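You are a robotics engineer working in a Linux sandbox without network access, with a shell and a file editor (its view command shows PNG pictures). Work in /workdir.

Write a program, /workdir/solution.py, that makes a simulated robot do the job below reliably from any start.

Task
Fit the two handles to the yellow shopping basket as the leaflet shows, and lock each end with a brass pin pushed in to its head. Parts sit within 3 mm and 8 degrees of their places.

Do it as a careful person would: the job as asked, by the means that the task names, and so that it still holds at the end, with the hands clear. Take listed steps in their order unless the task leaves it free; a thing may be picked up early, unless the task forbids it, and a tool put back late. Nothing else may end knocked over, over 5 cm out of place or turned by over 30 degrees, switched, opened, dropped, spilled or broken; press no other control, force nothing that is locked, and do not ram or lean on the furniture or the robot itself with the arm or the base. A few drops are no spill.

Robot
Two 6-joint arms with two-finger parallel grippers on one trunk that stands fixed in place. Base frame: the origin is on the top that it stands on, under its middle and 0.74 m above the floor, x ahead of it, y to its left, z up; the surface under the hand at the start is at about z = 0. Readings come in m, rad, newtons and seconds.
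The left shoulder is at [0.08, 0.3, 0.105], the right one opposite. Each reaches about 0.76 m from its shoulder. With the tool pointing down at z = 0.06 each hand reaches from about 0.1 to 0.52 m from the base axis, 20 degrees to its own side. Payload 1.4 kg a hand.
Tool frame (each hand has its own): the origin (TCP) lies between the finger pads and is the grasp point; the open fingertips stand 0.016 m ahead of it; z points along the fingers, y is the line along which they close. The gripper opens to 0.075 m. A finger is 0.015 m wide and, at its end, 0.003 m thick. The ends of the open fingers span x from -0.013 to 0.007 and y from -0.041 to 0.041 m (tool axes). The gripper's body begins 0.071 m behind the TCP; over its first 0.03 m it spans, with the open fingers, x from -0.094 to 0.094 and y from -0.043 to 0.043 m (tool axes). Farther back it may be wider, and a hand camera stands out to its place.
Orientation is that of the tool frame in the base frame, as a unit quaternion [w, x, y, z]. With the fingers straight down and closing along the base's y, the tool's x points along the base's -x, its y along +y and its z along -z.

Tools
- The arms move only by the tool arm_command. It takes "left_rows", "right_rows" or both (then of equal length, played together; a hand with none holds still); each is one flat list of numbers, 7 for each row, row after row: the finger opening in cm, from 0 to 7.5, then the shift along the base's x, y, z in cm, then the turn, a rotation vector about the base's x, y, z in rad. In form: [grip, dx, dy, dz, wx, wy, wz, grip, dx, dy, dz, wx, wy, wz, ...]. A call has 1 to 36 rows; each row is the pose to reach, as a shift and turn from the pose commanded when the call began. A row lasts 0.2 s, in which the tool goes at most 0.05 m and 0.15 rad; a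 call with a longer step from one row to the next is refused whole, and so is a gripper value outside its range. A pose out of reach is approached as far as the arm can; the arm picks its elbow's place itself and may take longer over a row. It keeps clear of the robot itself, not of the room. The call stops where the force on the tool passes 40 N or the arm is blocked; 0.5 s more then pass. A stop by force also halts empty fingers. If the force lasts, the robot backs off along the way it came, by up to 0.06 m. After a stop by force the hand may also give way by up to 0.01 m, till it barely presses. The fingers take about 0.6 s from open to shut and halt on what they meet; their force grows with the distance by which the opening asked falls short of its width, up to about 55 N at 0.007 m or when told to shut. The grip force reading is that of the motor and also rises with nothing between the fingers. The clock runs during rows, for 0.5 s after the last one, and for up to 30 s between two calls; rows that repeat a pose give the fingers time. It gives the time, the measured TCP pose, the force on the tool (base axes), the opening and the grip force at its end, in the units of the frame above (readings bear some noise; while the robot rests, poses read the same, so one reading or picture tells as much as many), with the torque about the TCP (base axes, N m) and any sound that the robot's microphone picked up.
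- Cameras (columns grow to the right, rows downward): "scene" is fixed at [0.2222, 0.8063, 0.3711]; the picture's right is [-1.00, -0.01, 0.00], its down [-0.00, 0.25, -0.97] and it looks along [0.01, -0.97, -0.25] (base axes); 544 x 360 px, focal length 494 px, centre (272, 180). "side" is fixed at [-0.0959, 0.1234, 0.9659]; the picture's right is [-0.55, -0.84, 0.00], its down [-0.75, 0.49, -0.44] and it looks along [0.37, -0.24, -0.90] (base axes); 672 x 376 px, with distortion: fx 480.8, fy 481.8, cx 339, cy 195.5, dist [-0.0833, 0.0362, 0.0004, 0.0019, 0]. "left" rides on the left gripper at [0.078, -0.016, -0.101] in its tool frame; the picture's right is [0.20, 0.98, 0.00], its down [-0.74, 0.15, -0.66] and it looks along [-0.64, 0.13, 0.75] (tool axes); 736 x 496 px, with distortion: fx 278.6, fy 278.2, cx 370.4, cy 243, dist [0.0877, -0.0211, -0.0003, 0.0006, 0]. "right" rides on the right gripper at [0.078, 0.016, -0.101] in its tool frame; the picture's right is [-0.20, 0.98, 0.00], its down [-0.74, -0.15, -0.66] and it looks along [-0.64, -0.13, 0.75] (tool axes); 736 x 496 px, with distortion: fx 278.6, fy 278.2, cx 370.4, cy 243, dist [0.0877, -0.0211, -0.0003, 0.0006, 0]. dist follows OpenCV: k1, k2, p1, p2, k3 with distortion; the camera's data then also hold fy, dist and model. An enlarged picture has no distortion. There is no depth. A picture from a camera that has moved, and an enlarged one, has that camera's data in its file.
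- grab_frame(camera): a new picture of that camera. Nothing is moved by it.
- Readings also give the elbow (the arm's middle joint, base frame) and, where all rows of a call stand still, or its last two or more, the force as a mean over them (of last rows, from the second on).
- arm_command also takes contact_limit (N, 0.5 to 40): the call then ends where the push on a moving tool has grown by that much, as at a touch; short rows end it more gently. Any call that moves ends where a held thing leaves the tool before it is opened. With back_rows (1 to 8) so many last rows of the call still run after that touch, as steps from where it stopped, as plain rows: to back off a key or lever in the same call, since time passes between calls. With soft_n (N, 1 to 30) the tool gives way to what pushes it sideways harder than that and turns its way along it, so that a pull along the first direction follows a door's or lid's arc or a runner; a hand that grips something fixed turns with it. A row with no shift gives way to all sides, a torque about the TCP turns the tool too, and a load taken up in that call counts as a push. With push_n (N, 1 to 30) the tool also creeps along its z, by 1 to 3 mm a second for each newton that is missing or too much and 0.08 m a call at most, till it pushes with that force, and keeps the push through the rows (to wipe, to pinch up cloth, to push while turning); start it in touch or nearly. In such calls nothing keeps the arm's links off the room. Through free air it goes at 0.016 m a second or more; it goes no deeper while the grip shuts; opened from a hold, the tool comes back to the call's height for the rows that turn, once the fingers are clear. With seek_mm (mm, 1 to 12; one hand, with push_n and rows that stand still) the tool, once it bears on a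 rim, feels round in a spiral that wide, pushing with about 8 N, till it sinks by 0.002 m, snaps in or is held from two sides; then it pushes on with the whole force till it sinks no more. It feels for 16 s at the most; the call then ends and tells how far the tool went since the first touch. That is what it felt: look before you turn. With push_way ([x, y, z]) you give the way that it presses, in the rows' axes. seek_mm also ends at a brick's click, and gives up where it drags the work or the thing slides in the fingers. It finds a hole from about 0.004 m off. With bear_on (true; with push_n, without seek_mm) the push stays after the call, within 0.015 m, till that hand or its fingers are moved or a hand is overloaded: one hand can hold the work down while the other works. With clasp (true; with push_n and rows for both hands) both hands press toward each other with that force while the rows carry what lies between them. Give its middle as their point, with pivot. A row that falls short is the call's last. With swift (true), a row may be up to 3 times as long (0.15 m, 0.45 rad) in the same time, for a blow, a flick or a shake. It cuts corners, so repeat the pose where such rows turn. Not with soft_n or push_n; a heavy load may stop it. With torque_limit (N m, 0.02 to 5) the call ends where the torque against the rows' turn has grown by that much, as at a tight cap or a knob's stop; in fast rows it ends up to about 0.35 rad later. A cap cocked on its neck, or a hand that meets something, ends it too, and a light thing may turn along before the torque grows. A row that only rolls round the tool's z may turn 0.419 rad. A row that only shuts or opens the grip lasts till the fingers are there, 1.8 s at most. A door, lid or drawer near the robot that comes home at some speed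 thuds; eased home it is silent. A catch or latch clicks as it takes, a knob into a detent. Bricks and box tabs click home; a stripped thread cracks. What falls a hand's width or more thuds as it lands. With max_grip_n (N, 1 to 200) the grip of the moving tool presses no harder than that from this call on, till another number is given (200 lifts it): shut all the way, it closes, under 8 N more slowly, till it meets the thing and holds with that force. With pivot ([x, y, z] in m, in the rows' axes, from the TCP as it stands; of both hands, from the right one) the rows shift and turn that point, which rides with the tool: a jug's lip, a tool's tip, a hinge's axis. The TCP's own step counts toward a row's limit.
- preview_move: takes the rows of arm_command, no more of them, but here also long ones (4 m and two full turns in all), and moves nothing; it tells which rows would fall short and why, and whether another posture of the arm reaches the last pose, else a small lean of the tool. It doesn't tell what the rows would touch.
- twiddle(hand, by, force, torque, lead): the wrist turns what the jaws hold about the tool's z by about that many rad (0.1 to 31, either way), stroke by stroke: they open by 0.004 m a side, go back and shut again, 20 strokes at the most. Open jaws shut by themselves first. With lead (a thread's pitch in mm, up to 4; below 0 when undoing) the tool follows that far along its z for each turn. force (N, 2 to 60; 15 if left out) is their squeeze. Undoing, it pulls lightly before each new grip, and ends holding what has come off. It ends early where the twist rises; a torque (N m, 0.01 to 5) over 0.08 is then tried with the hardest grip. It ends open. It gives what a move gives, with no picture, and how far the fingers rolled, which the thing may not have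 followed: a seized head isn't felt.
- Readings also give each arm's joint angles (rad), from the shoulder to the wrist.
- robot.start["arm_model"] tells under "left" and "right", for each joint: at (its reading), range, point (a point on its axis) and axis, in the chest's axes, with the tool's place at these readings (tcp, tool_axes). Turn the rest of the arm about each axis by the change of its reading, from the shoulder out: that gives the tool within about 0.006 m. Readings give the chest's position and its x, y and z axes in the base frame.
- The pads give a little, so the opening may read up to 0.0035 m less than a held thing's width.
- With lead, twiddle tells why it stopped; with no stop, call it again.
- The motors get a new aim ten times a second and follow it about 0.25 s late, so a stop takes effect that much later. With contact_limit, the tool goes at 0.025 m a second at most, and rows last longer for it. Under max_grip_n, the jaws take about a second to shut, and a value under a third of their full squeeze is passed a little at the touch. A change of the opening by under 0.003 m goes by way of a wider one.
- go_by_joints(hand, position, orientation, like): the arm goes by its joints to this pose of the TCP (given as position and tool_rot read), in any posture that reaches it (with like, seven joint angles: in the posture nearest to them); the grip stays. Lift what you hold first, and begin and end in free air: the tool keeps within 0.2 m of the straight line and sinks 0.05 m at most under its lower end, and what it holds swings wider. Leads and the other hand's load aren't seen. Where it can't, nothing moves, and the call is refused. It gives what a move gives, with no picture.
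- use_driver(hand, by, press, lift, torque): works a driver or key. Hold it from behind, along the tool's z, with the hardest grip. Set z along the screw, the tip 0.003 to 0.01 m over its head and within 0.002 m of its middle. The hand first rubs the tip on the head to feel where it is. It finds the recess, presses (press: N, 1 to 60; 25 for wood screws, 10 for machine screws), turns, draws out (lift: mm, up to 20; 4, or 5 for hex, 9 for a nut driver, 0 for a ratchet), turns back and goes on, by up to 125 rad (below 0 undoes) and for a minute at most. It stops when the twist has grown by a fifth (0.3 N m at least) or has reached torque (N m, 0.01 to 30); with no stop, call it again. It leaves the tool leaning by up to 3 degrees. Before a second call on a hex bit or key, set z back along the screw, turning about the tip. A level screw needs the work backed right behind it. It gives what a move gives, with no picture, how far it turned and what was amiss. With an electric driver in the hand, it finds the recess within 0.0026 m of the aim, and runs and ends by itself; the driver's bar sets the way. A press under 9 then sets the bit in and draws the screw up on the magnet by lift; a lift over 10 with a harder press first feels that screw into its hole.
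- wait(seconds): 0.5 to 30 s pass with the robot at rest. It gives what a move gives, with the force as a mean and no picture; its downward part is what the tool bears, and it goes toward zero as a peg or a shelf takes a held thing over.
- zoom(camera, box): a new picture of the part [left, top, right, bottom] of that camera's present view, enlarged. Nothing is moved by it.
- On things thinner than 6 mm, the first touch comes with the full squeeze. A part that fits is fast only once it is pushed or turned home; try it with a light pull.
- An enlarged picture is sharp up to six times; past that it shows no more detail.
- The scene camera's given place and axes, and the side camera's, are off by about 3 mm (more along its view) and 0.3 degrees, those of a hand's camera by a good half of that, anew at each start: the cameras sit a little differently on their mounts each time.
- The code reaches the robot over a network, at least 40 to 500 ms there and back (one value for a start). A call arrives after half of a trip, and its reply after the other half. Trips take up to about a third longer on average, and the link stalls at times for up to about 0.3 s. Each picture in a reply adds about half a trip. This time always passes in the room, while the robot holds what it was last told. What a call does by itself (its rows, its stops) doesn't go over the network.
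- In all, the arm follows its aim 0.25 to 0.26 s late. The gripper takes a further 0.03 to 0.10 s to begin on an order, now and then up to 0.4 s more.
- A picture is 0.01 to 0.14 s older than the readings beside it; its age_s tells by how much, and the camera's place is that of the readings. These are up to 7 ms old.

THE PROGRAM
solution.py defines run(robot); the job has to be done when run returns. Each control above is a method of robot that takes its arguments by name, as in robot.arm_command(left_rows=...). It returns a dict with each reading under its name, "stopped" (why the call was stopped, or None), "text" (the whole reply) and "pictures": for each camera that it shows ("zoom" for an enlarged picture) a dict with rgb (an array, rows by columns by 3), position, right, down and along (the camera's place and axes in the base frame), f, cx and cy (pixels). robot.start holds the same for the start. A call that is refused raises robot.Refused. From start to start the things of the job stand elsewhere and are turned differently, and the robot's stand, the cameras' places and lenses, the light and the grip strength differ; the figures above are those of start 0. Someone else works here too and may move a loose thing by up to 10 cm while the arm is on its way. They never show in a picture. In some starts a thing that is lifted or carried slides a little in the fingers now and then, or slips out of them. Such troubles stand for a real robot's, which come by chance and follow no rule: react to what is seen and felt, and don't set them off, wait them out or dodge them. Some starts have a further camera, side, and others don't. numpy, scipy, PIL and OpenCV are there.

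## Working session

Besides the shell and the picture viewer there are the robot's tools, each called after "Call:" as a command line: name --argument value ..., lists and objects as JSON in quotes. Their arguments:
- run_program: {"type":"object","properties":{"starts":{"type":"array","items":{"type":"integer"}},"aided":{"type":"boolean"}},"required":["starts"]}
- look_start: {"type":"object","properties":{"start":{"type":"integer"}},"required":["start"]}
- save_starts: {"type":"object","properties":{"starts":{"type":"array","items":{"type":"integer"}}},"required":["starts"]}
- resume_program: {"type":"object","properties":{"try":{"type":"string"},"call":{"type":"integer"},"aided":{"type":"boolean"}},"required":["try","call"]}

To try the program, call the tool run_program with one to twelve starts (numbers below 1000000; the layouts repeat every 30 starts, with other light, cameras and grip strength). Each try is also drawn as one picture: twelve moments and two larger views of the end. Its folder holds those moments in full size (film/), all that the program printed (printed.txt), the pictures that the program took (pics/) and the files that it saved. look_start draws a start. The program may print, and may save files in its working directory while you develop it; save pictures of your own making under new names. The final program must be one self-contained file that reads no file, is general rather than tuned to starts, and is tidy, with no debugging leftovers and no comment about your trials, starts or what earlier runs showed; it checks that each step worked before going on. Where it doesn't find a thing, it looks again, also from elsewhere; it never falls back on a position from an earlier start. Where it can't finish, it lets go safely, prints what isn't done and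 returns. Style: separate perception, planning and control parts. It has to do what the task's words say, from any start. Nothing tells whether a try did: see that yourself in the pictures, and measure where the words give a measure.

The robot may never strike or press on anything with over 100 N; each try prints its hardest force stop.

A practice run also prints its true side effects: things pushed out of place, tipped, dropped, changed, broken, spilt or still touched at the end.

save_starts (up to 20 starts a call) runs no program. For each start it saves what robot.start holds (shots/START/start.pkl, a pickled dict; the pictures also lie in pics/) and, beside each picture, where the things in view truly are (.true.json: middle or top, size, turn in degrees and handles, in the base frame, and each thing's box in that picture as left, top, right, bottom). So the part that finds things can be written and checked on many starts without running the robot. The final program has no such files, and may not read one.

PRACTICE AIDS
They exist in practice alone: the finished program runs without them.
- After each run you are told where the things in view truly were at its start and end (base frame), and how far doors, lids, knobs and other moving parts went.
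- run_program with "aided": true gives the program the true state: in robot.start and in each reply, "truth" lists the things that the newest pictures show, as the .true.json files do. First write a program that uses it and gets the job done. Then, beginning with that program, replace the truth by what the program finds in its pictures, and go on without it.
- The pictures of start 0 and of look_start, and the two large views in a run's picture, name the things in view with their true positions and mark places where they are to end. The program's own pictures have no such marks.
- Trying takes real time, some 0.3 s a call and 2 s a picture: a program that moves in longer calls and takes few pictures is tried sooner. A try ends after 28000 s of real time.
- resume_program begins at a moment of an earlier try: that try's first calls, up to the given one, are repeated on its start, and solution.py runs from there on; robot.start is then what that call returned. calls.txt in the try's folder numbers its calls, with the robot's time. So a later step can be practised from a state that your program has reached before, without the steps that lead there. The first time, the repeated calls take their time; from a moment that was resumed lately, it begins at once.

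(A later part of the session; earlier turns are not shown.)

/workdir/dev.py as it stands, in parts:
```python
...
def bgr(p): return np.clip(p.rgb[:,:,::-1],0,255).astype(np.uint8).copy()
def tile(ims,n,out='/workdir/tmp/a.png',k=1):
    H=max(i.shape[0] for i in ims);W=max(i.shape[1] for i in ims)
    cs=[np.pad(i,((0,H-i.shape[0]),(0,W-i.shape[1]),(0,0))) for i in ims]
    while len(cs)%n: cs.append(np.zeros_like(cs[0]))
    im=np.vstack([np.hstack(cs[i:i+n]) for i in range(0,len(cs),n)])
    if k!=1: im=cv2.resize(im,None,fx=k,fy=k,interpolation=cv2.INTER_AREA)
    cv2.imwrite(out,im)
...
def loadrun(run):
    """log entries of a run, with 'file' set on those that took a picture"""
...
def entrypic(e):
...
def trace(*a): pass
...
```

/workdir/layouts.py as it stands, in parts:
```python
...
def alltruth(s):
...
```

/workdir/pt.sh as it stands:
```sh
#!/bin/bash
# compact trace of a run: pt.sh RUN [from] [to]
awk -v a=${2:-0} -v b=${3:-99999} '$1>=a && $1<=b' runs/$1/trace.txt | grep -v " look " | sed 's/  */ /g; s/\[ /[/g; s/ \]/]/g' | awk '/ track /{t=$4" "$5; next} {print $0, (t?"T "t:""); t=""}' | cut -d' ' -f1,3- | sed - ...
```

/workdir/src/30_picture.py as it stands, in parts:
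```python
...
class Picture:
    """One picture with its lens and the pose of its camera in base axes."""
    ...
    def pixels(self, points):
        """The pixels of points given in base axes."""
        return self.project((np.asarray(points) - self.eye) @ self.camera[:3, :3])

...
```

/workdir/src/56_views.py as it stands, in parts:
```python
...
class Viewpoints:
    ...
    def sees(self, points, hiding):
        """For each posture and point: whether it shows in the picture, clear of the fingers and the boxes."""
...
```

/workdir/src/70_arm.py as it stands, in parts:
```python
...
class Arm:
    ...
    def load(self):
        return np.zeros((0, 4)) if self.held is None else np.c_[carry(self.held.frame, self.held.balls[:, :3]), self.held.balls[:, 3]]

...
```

```bash
cd /workdir && W=190 ./pt.sh 026_start27 495 580
```

```text
495 pin 0.93 83 [81.8 112.7 4.9 -0. -0.1 -36.2] 
495 STEP insert_pin -1.0 room 0.0128 [-0.1 -2.4 13.6 -169. -1.7 19.3] penalty 0.0028 0.007 
500 pin 0.98 98 [79.9 113.3 5. 0. 0.1 -36.7] 
505 pin 0.93 98 [80.1 113.2 5.8 0. 0.1 -36.8] 
512 down rise -0.2 lag 4.9 [-0.4 -0.9 -0.] [0. -1.4 6.] 
513 gap 0.0094 of 0.0108 
518 held 1.00 46 [0.5 0.7 -0.6 -0. 0.1 -0.] 
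523 line up [-3. 0.8 -1.4] [((50, 89, 89), 93), ((51, -88, 89), 93), ((-50, -112, 86), 90), ((-50, 89, 89), 93)] 
527 line up [1.1 0. 0.1] [((50, 89, 89), 93), ((51, -88, 89), 93), ((-49, -108, 88), 90), ((-50, 89, 89), 93)] 
530 advance 15.1 [-15.1 -0.6 -0.2 -0. -0.4 0.2] gave -0.2 [3.2 2.2 1.3] [((50, 89, 89), 93), ((51, -88, 89), 93), ((-49, -104, 88), 90), ((-50, 89, 89), 93)] 
533 advance 10.6 [-12.9 0. 0.7 -0.4 0.3 0.4] gave 1.5 [1.9 1.4 0.8] [((49, 88, 89), 93), ((50, -90, 89), 93), ((-51, -102, 89), 90), ((-50, 89, 89), 93)] 
536 advance 8.4 [-9.5 0.1 0.5 -0.3 -0.1 0.5] gave 0.3 [2.8 -0.2 1.9] [((50, 88, 89), 93), ((50, -90, 89), 93), ((-50, -98, 89), 92), ((-49, 89, 89), 93)] 
539 advance 5.0 [-9.5 -0.3 -0.1 -0.1 -0.3 0.8] gave 4.5 [1.1 0.9 -0.2] [((49, 89, 89), 93), ((50, -89, 89), 93), ((-49, -98, 88), 93), ((-51, 89, 89), 93)] 
542 advance 5.0 [-10.1 -0.5 0.2 -0. 0.3 0.5] gave 5.7 [3.7 1.8 1.5] [((51, 89, 89), 93), ((50, -89, 89), 93), ((-49, -98, 88), 93), ((-49, 89, 89), 93)] 
545 advance 5.6 [-10.2 -0.6 0.3 0.1 0.2 1.] gave 5.4 [1. 1.6 0.3] [((49, 89, 89), 93), ((51, -88, 89), 93), ((-49, -99, 88), 94), ((-50, 88, 89), 93)] 
548 advance 5.7 [-10.2 -0.2 0.1 -0.1 0.3 0.8] gave 4.5 [2. 0.5 1.] [((51, 88, 89), 93), ((50, -89, 89), 93), ((-51, -99, 88), 96), ((-49, 89, 89), 93)] 
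551 advance 5.7 [-10.2 -0.5 -0.4 -0.1 0. 1.2] gave 4.9 [1.7 1.2 0.8] [((50, 89, 89), 93), ((51, -89, 89), 93), ((-49, -100, 87), 97), ((-50, 88, 89), 93)] 
554 advance 16.2 [-10.3 0.2 -0.9 0.5 -0.4 -0.6] gave -3.9 [-1.4 -0.5 -1.] [((50, 88, 89), 93), ((50, -89, 89), 93), ((-50, -100, 88), 96), ((-50, 88, 89), 93)] 
557 advance 16.3 [-10.8 0.4 0.8 -0.1 -0.1 -1.1] gave -5.4 [0.6 0.3 -1.] [((50, 89, 89), 93), ((49, -89, 89), 93), ((-51, -100, 89), 92), ((-50, 89, 89), 93)] 
560 advance 16.8 [-16.7 0.1 0.8 -0.3 0.1 0.1] gave -1.0 [-0.3 0.3 1.] [((49, 89, 89), 93), ((49, -89, 89), 93), ((-51, -105, 89), 92), ((-50, 89, 89), 93)] 
565 head 0.00 0 [0. -0. -0.3 0. -2.3 -0.] eye [0.015 0.0782 0.1836] [((49, 89, 89), 93), ((49, -89, 89), 93), ((-50, 89, 89), 93)] 
568 head 0.00 0 [0. -0. -0.3 0. -2.3 0.] eye [0.0162 0.0894 0.1817] [((49, 89, 89), 93), ((49, -89, 89), 93), ((-50, 89, 89), 93)] 
571 head 0.00 0 [0. 0. -0.3 0. -2.3 0.] eye [-0.0413 0.0438 0.1751] [((49, 89, 89), 93), ((49, -89, 89), 93), ((-50, 89, 89), 93)] 
571 TROUBLE a pin is not in its hole 
575 pin 0.37 38 [228.6 367.8 6. 0. -0. 48.9] 
576 pin 0.33 33 [231. 417.8 5.5 0. -0. 105.8] 
579 no basket 0.00 0 
580 pin 0.21 24 [230.4 420.2 5.5 -0.1 -0. -179.2] 
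```

```bash
cd /workdir && ls runs | tr '\n' ' ' | cut -c1-2500; cat > tmp/stalls.py <<'E'
import glob,re,sys
for f in sorted(glob.glob('runs/0[2-9]*/trace.txt')):
    seq=[];mode=None
    def flush():
        if seq and mode=='insert_pin' and sum(g>1.5 for o,g,*_ in seq)>=2: print(f.split('/')[1],n0,' '.join('%.1f/%.0f(%+.1f,%+.1f)'%s for s in seq))
    for l in open(f):
        w=l.replace('[',' ').replace(']',' ').split()
        if len(w)>3 and w[2]=='STEP': flush(); seq=[]; mode=w[3]; n0=w[0]
        if len(w)>3 and w[2]=='advance': seq.append((-float(w[4]),float(w[11]),float(w[5]),float(w[6])))
    flush()
E
python tmp/stalls.py | cut -c1-330
```

```text
003_start0 004_start4 005_start0 006_start4 007_start4 008_start4 009_start4 010_start4 011_start4 012_start4 013_start4 014_start4 014_start5 014_start6 015_start4 016_start4 017_start4 018_start4 019_start0 019_start1 019_start10 019_start12 019_start15 019_start21 019_start22 019_start23 019_start3 019_start7 019_start8 019_start9 020_start4 021_start2 022_start0 022_start1 022_start2 022_start3 022_start4 022_start5 022_start6 022_start7 023_start0 023_start1 023_start2 023_start3 023_start4 023_start5 023_start6 023_start7 024_start13 024_start15 024_start16 024_start20 024_start8 024_start9 025_start10 025_start11 025_start13 025_start14 025_start15 025_start16 025_start17 025_start19 025_start8 025_start9 026_start11 026_start19 026_start20 026_start21 026_start22 026_start23 026_start24 026_start25 026_start26 026_start27 026_start28 026_start29 027_start11 028_start11 028_start18 028_start19 028_start23 028_start3 028_start5 
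023_start0 158 15.2/1(-1.0,-0.2) 15.1/2(-0.9,+1.5) 14.3/2(-0.7,-0.4) 13.6/3(-0.2,+2.9) 11.8/1(+0.1,-1.9) 9.8/3(-0.6,-0.9)
023_start3 164 14.8/0(-0.0,-1.3) 11.6/2(+0.2,+0.5) 9.1/0(+0.9,+0.4) 5.8/2(+0.8,+0.5) 4.9/-0(-1.1,-1.6) 0.8/-0(-0.3,-1.5)
023_start5 164 16.7/2(+0.1,-0.8) 16.1/0(-0.5,+0.3) 15.5/4(-1.0,+0.7) 14.7/2(+0.3,-1.6) 15.2/1(-1.6,+1.8) 15.6/4(-1.7,+1.3) 16.2/5(+1.0,-4.5) 13.8/0(-0.5,-0.3) 9.2/0(-0.5,-0.6) 4.2/-0(-0.4,-0.4) 0.4/1(-0.3,-0.5)
023_start5 245 19.0/5(+1.9,-1.2) 19.0/2(+0.6,-0.3) 16.4/1(+0.9,-0.4) 12.5/1(+0.6,-0.4) 8.5/1(+0.4,-0.3) 4.6/1(+0.3,-0.5) 4.1/5(+0.5,-0.4)
023_start7 268 15.3/0(-1.5,-1.1) 13.6/3(-0.3,-0.2) 11.0/2(+0.7,+0.7) 9.2/-0(-0.2,-1.5) 5.2/-0(-0.6,-1.2) 1.9/1(-0.1,-1.5) 0.3/2(+0.3,-1.0)
025_start10 220 16.1/1(+1.0,-0.6) 15.8/3(+0.8,-0.6) 15.3/4(+0.9,-0.5) 10.2/0(-0.1,+0.1) 6.3/0(+0.0,+0.2) 2.5/0(+0.3,-0.3) 0.6/1(+0.1,-0.2)
025_start13 324 16.6/2(-1.1,-0.4) 12.4/1(+0.4,+0.1) 7.2/-0(+0.5,+0.0) 3.0/0(+0.1,+0.1) 2.0/3(+0.2,-0.3)
025_start14 277 15.6/0(+0.5,-0.2) 9.7/-0(+0.6,+0.4) 6.1/1(+0.8,+0.5) 6.1/5(+0.4,+0.5) 5.7/4(+0.4,+0.2) 5.5/4(+0.7,-0.1) 6.0/4(+0.4,-0.5) 6.0/4(+0.5,-0.7)
025_start16 222 16.6/1(-0.5,-0.1) 13.9/3(-0.8,+0.7) 9.7/-0(-0.5,+1.1) 5.9/0(-0.2,+0.4) 3.1/1(-0.2,+0.6) 1.0/2(-0.6,+0.3)
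025_start16 379 16.4/0(-0.1,-0.5) 12.9/2(+0.4,+0.2) 8.9/-0(-0.2,-0.6) 4.7/-0(-0.2,+0.1) 4.0/3(-0.0,-0.2)
025_start8 198 17.4/1(-0.5,+0.8) 16.4/3(+0.3,-0.7) 10.8/0(+0.6,-0.5) 7.2/1(+0.6,-0.3) 5.2/2(+0.9,-0.5) 4.5/4(+1.1,-0.3)
026_start11 186 16.4/1(-0.1,-0.7) 14.4/1(+0.7,+0.6) 9.9/1(+0.4,+0.3) 8.3/0(+0.5,+0.2) 6.4/3(+0.5,+0.2) 5.7/4(+0.9,+0.5) 5.3/2(+1.1,+0.5) 5.1/4(+1.1,+0.0) 4.7/5(+1.2,-1.3)
026_start19 400 15.7/1(+1.2,+0.7) 15.0/4(+1.1,+0.3) 10.4/-0(+0.1,-0.1) 7.0/0(+0.7,-0.3) 3.6/1(-0.1,-0.3) 1.9/3(+0.2,-0.2)
026_start20 435 16.1/1(+1.5,-0.4) 10.9/1(-0.2,-0.3) 7.6/-0(-0.3,-0.3) 6.8/4(-0.2,-0.3) 6.9/5(-0.5,+0.2) 7.2/4(-0.7,+0.7) 7.6/5(-0.6,+0.9) 7.6/5(-0.6,-0.2)
026_start21 234 15.0/0(+0.6,+0.1) 13.9/2(-0.1,+0.0) 10.1/-0(-0.1,+0.4) 6.5/0(-0.3,+0.1) 4.0/3(-0.6,-0.0)
026_start23 218 15.7/0(+0.6,+0.3) 14.8/4(-0.3,-0.3) 11.0/1(-0.4,-0.1) 6.2/-0(-0.5,-0.3) 3.5/2(-0.3,-0.3)
026_start24 233 15.7/1(-0.8,-0.7) 14.1/2(-0.2,-0.3) 8.7/0(+0.3,+0.3) 5.6/1(-0.2,+0.1) 5.8/5(+0.5,-0.1) 6.1/5(+0.3,+0.3) 5.9/4(+0.8,+0.3) 6.5/5(+0.6,-0.2)
026_start24 361 17.6/2(-0.2,-0.2) 17.6/4(-1.3,-0.5) 17.6/4(-2.1,+0.2) 16.0/3(-1.1,-0.9) 15.6/4(-1.2,-0.3) 15.3/4(-1.0,-0.5) 19.2/-1(-0.2,+1.4) 15.6/0(+0.7,+0.4) 10.3/-0(-0.4,-0.4) 6.2/0(-0.4,+0.1) 2.6/0(+0.3,+0.2) 0.5/0(+0.3,+0.2)
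026_start25 166 16.6/1(-0.4,-0.3) 14.7/2(-0.4,-0.1) 11.7/3(-0.2,+0.2) 8.0/0(-0.1,+0.3) 5.3/2(-0.4,+0.3) 3.6/2(-0.6,+0.5)
026_start25 247 16.5/0(-0.7,-0.1) 13.0/2(-0.0,+0.9) 8.3/0(+0.3,+0.4) 2.9/-0(+0.1,+0.4) 0.8/2(+0.5,+0.4)
026_start25 425 15.7/0(-0.4,-1.0) 12.1/2(+0.3,-1.2) 9.5/2(+0.5,-1.5) 8.4/4(+0.6,-1.1) 7.0/4(+1.1,-0.6) 4.0/1(+1.1,-0.3) 1.5/2(+0.8,-0.2)
026_start26 215 15.2/0(+0.3,-0.4) 11.5/2(+0.6,-0.4) 10.0/3(+0.8,-0.4) 7.0/1(+0.9,-0.1) 3.0/1(+0.5,+0.2) 1.5/2(+0.5,-0.1)
026_start27 167 16.7/1(+0.5,+0.7) 14.3/3(+0.4,+0.9) 13.0/3(+0.9,-0.6) 10.2/2(+1.1,-0.0) 7.9/3(+1.0,-0.0) 7.6/4(+1.1,+0.1) 6.9/4(+1.5,+0.1) 6.7/4(+1.7,-0.6) 6.5/5(+1.7,-1.0)
026_start27 296 15.0/0(-0.4,+0.2) 13.9/4(-0.2,+0.6) 9.7/0(-0.4,+0.4) 6.9/2(-0.5,+0.2) 3.8/1(-0.5,-0.2) 2.0/3(-0.6,-0.1)
026_start27 495 15.1/-0(-0.6,-0.2) 12.9/2(+0.0,+0.7) 9.5/0(+0.1,+0.5) 9.5/4(-0.3,-0.1) 10.1/6(-0.5,+0.2) 10.2/5(-0.6,+0.3) 10.2/4(-0.2,+0.1) 10.2/5(-0.5,-0.4) 10.3/-4(+0.2,-0.9) 10.8/-5(+0.4,+0.8) 16.7/-1(+0.1,+0.8)
026_start28 167 15.9/1(-0.4,-0.3) 14.6/3(-0.1,-0.8) 13.7/4(-0.3,-0.2) 10.5/1(+0.1,+0.2) 7.6/0(-0.0,+0.4) 3.1/0(+0.0,+0.4) 0.7/1(+0.0,+0.1)
```

```bash
cd /workdir && cat layouts.py | head -30; python - <<'E'
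from layouts import *
for x in alltruth(12): print(x['name'],x['centre'],x.get('size'),x.get('yaw'),x.get('tilt'))
E
ls shots/12/pics; cat tmp/sp0.txt; cat src/34_parts.py
```

```text
from dev import *
def alltruth(s):
    out=[]
    for f in glob.glob(f'shots/{s}/pics/*.true.json'):
        for x in json.load(open(f))['things']:
            if not any(y['name']==x['name'] and y['centre']==x['centre'] for y in out): out.append(x)
    f=f'runs/019_start{s}/dump.pkl'
    if os.path.exists(f):
        for e in pickle.load(open(f,'rb')):
            for x in e['truth'] or []:
                if not any(y['name']==x['name'] and length(np.array(y['centre'])-x['centre'])<.006 for y in out): out.append(x)
    return out
if __name__=='__main__':
  ims=[]
  for s in range(30):
    t=alltruth(s); k=520
    im=np.full((320,520,3),255,np.uint8)
    px=lambda p:np.c_[260-np.asarray(p)[...,1]*k,300-np.asarray(p)[...,0]*k]
    def rect(f,hx,hy,col,th=1): cv2.polylines(im,[(px(carry(f,[(hx,hy,0),(hx,-hy,0),(-hx,-hy,0),(-hx,hy,0)]))*16).astype(np.int32)],True,col,th,cv2.LINE_AA,4)
    for y in(-.3,.3): rect(upright(.06,y,0),.04,.04,(0,0,0))
    cv2.circle(im,(260,300),26,(0,0,0))
    for x in t:
        f=upright(*x['centre'][:2],np.radians(x['yaw'])); h=np.array(x['size'])/2
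        if x['name']=='shopping basket':
            g=f@upright(0,0,np.pi/2); rect(g,.107,.072,(0,170,220),2)
            for a in(-.05,.05):
                for b in(-.08,.08): rect(g@pose((a,b,0)),.012,.009,(0,0,255))
        elif x['name']=='brass pin': rect(f,.0155 if x['tilt'] else .005,.005,(255,0,0),2)
        elif x['name']=='basket handle': rect(f,h[0],h[1],(0,60,140),2)
        else: rect(f,h[0],h[1],(130,130,130))
shopping basket [0.272, -0.024, 0.055] [0.179, 0.214, 0.11] -83.0 0
basket handle [0.353, 0.168, 0.065] [0.007, 0.114, 0.119] -96.0 0
brass pin [0.104, 0.002, 0.006] [0.011, 0.011, 0.031] -180.0 90
brass pin [0.374, 0.142, 0.022] [0.011, 0.011, 0.031] 174.0 4
basket handle [0.263, -0.223, 0.065] [0.007, 0.114, 0.119] -93.0 0
brass pin [0.321, -0.16, 0.006] [0.011, 0.011, 0.031] -134.0 90
brass pin [0.245, -0.34, 0.006] [0.011, 0.011, 0.031] 48.0 90
wing nut [0.325, 0.295, 0.01] [0.038, 0.015, 0.02] -20.0 0
wing nut [0.325, 0.37, 0.01] [0.038, 0.015, 0.02] -70.0 0
handle holder [0.356, 0.192, 0.012] [0.09, 0.144, 0.024] -96.0 0
strap guide [0.265, 0.27, 0.017] [0.014, 0.022, 0.033] -90.0 0
handle holder [0.261, -0.248, 0.012] [0.09, 0.144, 0.024] -93.0 0
roller [0.2, 0.285, 0.011] [0.036, 0.034, 0.021] -90.0 0
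cover plate [0.376, 0.56, 0.017] [0.204, 0.055, 0.006] -90.0 0
plate rest [0.375, 0.56, 0.007] [0.152, 0.072, 0.014] -90.0 0
leaflet [0.562, 0.02, 0.133] [0.42, 0.193, 0.265] -94.0 0
straightener base [0.26, 0.572, 0.03] [0.255, 0.08, 0.06] -90.0 0
brass spacer [0.265, 0.375, 0.011] [0.017, 0.016, 0.022] -90.0 0
roller [0.2, 0.355, 0.011] [0.036, 0.034, 0.021] -90.0 0
brass spacer [0.265, 0.325, 0.011] [0.017, 0.016, 0.022] -90.0 0
000_left.json
000_left.png
000_left.true.json
000_right.json
000_right.png
000_right.true.json
000_scene.json
000_scene.png
000_scene.true.json
000_side.json
000_side.png
000_side.true.json
0 HR(p2,22) HR(p2,22) PR(f0.4,16) PL(f3.5,14) sR(p5) PR(f1.6,20) sR(p3) PR(f0.0,16) 8s
2 HL(p1,22) HL(p2,22) PL(f0.0,20) PL(f0.0,16) PL(f0.2,20) PR(f4.0,13) 8s
4 HL(p7,22) HR(p2,21) PR(f2.0,11) sL(p1) PL(f1.0,20) sL(p2) PL(f0.0,20) sL(p7) PR(f4.0,11) 15s
6 HL(p2,22) HR(p2,22) PL(f0.7,7) PL(f3.5,8) PR(f3.8,9) BL[15, 0, 0] PR(f3.6,8) 19s
8 HL(p7,21) HR(p4,22) sR(p0) PL(f1.0,20) sR(p0) PL(f1.0,20) BR[0, -30, 0] sL(p8) PL(f0.0,14) sL(p7) PR(f3.0,15) 46s
10 HL(p2,22) HR(p2,22) PR(f0.3,20) PL(f0.2,15) PR(f0.3,10) BL[0, 0, -6] sR(p2) PL(f3.0,15) 13s
12 HL(p6,22) HR(p2,22) PR(f0.0,20) sR(p8) PL(f4.0,13) PR(f1.7,8) 8s


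# =============================================================================
# Perception: the shapes of handles, pins and holders
# =============================================================================

class HandleShape:
    """A flat arch. Origin: midway between the ends of its legs; x across the legs, z up."""

    colour = staticmethod(handle_colour)
    ROUNDING = 0.7 * MM

    def __init__(self):
        edges = []
        for sign, rim in itertools.product((-1, 1), (-1, 1)):
            x = sign * (SOCKET_X + rim * LEG_WIDTH / 2)
            edges += [((x, 0, z), (sign * rim, 0, 0), HANDLE_THICKNESS) for z in np.arange(9 * MM, ARCH_Z, 3 * MM)]
            for angle in np.arange(0.04, np.pi / 2, 0.08):
                out = np.array([sign * np.cos(angle), 0, np.sin(angle)])
                edges.append((abs(x) * out + ARCH_Z * EZ, rim * out, HANDLE_THICKNESS))
            edges += [((sign * SOCKET_X + rim * x, 0, 0), -EZ, 5 * MM) for x in np.array([0.7, 2.1, 3.5]) * MM]
        self.points, self.normals, self.thickness = map(np.array, zip(*edges))

    def outline(self, eye):
        """Points, tangents and outward directions of the outline that an eye at that place sees.

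        A face seen at a grazing angle mirrors its surroundings and so counts as lying outside.
        """
        sight = unit(eye - self.points)
        rim = np.sum(self.normals * sight, -1)
        parts = []
        for face in (-1, 1):
            flat = face * sight[:, 1]
            use = (np.maximum(rim, flat) > 0.25) & (np.minimum(rim, flat) < 0.14)
            corner, tangents = self.normals[use] + face * EY, np.cross(self.normals[use], EY)
            across = unit(np.cross(tangents, sight[use]))
            across *= np.sign(np.sum(across * corner, -1))[:, None]
            points = self.points[use] + face * self.thickness[use, None] / 2 * EY + self.ROUNDING * (across - corner)
            parts.append((points, tangents, across))
        return [np.concatenate(column) for column in zip(*parts)]


class PinShape:
    """A round pin. Origin: the middle of its head; x points to its tip."""

    colour = staticmethod(brass_colour)
    # Corners of its profile: place along x, and radius.
    PROFILE = np.array([(-HEAD_HALF, 0), (-HEAD_HALF, HEAD_RADIUS - 0.9 * MM), (-HEAD_HALF + 0.9 * MM, HEAD_RADIUS),
                        (HEAD_HALF, HEAD_RADIUS), (HEAD_HALF + 1e-6, SHANK_RADIUS), (PIN_TIP - 2.4 * MM, SHANK_RADIUS),
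                        (PIN_TIP, MM)])

    def outline(self, eye):
        """Points, tangents and outward directions of the outline that an eye at that place sees."""
        toward = unit(eye * (0, 1, 1))
        aside = np.cross(EX, toward)
        edges = []
        for (low, radius), (high, _) in self.PROFILE[2:4], self.PROFILE[4:6]:
            sine = radius / max(length(eye[1:]), 1.1 * radius)
            for out in (sine * toward + sign * np.sqrt(1 - sine ** 2) * aside for sign in (-1, 1)):
                edges += [(x * EX + radius * out, EX, out) for x in np.arange(low + 0.8 * MM, high - 0.4 * MM, 0.9 * MM)]
        for index, facing, count in ((1, -1, 36), (2, -1, 36), (3, 1, 36), (5, 1, 16), (6, 1, 8)):
            x, radius = self.PROFILE[index]
            for angle in np.arange(count) * 2 * np.pi / count:
                out = np.cos(angle) * toward + np.sin(angle) * aside
                edges.append((x * EX + radius * out, np.cross(EX, out), unit(facing * EX + out)))
        points, tangents, outward = map(np.array, zip(*edges))
        sight = unit(points - eye)
        across = unit(np.cross(sight, tangents))
        across *= np.sign(np.sum(across * outward, -1))[:, None]
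        rays = (points + 0.08 * MM * across)[:, None] + np.arange(-32, 32, 0.25)[:, None] * MM * sight[:, None]
        free = (length(rays[..., 1:]) > np.interp(rays[..., 0], *self.PROFILE[1:].T, left=-1, right=-1)).all(1)
        return points[free], tangents[free], across[free]


class HeldPinShape(PinShape):
    """What shows of a pin against the bare table, between the fingers of a tool at that pose in its frame."""

    def __init__(self, tool):
        self.to_tool = inverse(tool)

    @staticmethod
    def colour(rgb):
        return ramp(tint(rgb)[..., 0], -0.12, -0.03)

    def outline(self, eye):
        points, tangents, outward = super().outline(eye)
        rays = (points + 0.4 * MM * outward)[:, None] + np.arange(-70, 30)[:, None] * MM * unit(points - eye)[:, None]
        x, y, z = np.moveaxis(carry(self.to_tool, rays), -1, 0)
        use = ~((np.abs(y) > HEAD_RADIUS - 0.8 * MM) & (x < 8 * MM) & (z < 17 * MM)).any(1)
        return points[use], tangents[use], outward[use]


class HeadShape(PinShape):
    """What shows of a pin that sits in its socket."""

    def outline(self, eye):
        parts = super().outline(eye)
        return [part[parts[0][:, 0] < HEAD_HALF - 0.2 * MM] for part in parts]


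class HolderShape:
    """The wooden block in which a handle stands. Origin: under its middle."""

    colour = staticmethod(wood_colour)

    @staticmethod
    def outline(eye):
        """Points, tangents and outward directions of the outline that an eye at that place sees."""
        edges = []
        for axis, side in itertools.product((0, 1), (-1, 1)):
            out, run = side * (EX, EY)[axis], (EY, EX)[axis]
            faces_eye = eye @ out > HOLDER_SIZE[axis] / 2
            edges += [(out * HOLDER_SIZE / 2 + share * run * HOLDER_SIZE + (not faces_eye) * HOLDER_SIZE[2] * EZ, run, out)
                      for share in np.linspace(-0.45, 0.45, 19)]
        return map(np.array, zip(*edges))


HANDLE, PIN, HEAD, HOLDER = HandleShape(), PinShape(), HeadShape(), HolderShape()


def fit_held_pin(picture, guess, tool):
    """The pin between the fingers of the tool; it may have slid or turned there."""
    shape, picture = HeldPinShape(inverse(guess) @ tool), copy.copy(picture)
    picture.free = np.ones_like(picture.free)
    spread = np.array([6 * MM, 1.5 * MM, MM, 0.001, 0.04, 0.01])
    best = Fit(guess)
    for sink, tilt in itertools.product((0, -4 * MM, 4 * MM), (0, -0.25, 0.25)):
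        start = guess @ nudge([0, 0, sink, 0, tilt, 0])
        best = max(best, fit_outline(shape, [picture], guess, spread, MM * np.array([4, 3, 2, 1.2, 0.8, 0.5]), start), key=lambda fit: fit.likeness)
        if best.likeness > 0.9:
            break
    return best


def fit_head(picture, home):
    """The head of a pin that is in, or partly in, the hole."""
    spread = np.array([5 * MM, MM, 0.7 * MM, 0.001, 0.04, 0.05])
    mouth = pose(HEAD_HALF * EX)
    guesses = [home @ mouth @ nudge([0, 0, 0, 0, -sag, 0]) @ pose(-(HEAD_HALF + out * MM) * EX)
               for out, sag in ((0, 0.04), (4, 0.06), (8, 0.1), (12, 0.17))]
    fits = [fit_outline(HEAD, [picture], guess, spread, MM * np.array([4, 3, 2, 1, 0.6])) for guess in guesses]
    return max(fits, key=lambda fit: fit.edges * fit.likeness)


def in_fingers(held):
    """How freely a thing with that pose in the tool's axes moves between the pads, as a covariance in its own axes."""
    slopes = np.column_stack([six(inverse(held) @ nudge(1e-4 * step) @ held) / 1e-4 for step in np.eye(6)])
    return slopes @ np.diag(np.square([6 * MM, 6 * MM, 6 * MM, 0.0015, 0.1, 0.0015])) @ slopes.T


UPRIGHT = np.array([6 * MM, 6 * MM, 6 * MM, 0.02, 0.05, 0.06])


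def fit_handle(pictures, guess, spread=UPRIGHT):
    """A handle's pose, from a guess that may be off by about a leg's width."""
    starts = [guess] + [guess @ nudge([x, 0, z, 0, 0, 0]) for x, z in MM * np.array([(9, 0), (-9, 0), (0, 9), (0, -9)])]
    best = Fit(guess)
    for start in starts:
        fit = fit_outline(HANDLE, pictures, guess, spread, MM * np.array([9, 6, 4, 2.5, 1.5, 1]), start)
        best = max(best, fit, key=lambda fit: fit.likeness)
        if best.likeness > 0.7:
            break
    return best
```

```bash
cd /workdir && python - <<'E'
from dev import *
import json
ims=[]
for h in ('left','side','scene'):
    im=cv2.imread(f'shots/12/pics/000_{h}.png'); P=json.load(open(f'shots/12/pics/000_{h}.json')); P['rgb']=im[:,:,::-1].copy(); P=Picture(P)
    u,v=P.pixels(np.array([.374,.142,.022])).astype(int); print(h,u,v)
    c=np.pad(im,((60,60),(60,60),(0,0)))[v:v+120,u:u+120]
    if c.size: ims.append(cv2.resize(c,None,fx=4,fy=4,interpolation=cv2.INTER_CUBIC))
L=loadrun('runs/019_start12')
for e in L:
    if e['name']=='grab_frame':
        P=entrypic(e); p=np.array([.374,.142,.022])
        if P.sees(p[None])[0]:
            u,v=P.pixels(p).astype(int); c=np.pad(bgr(P),((60,60),(60,60),(0,0)))[v:v+120,u:u+120]; ims.append(cv2.resize(c,None,fx=4,fy=4,interpolation=cv2.INTER_CUBIC)); print(e['n'],P.eye)
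tile(ims[:8],4,k=.8)
E
```

```text
left 101 50
side 233 228
scene 142 290
4 [0.2375 0.362  0.2136]
11 [ 0.1722 -0.3306  0.2164]
13 [ 0.0794 -0.2396  0.2532]
15 [ 0.0741 -0.1012  0.3218]
18 [0.2225 0.2438 0.4163]
26 [0.2561 0.2536 0.4075]
```

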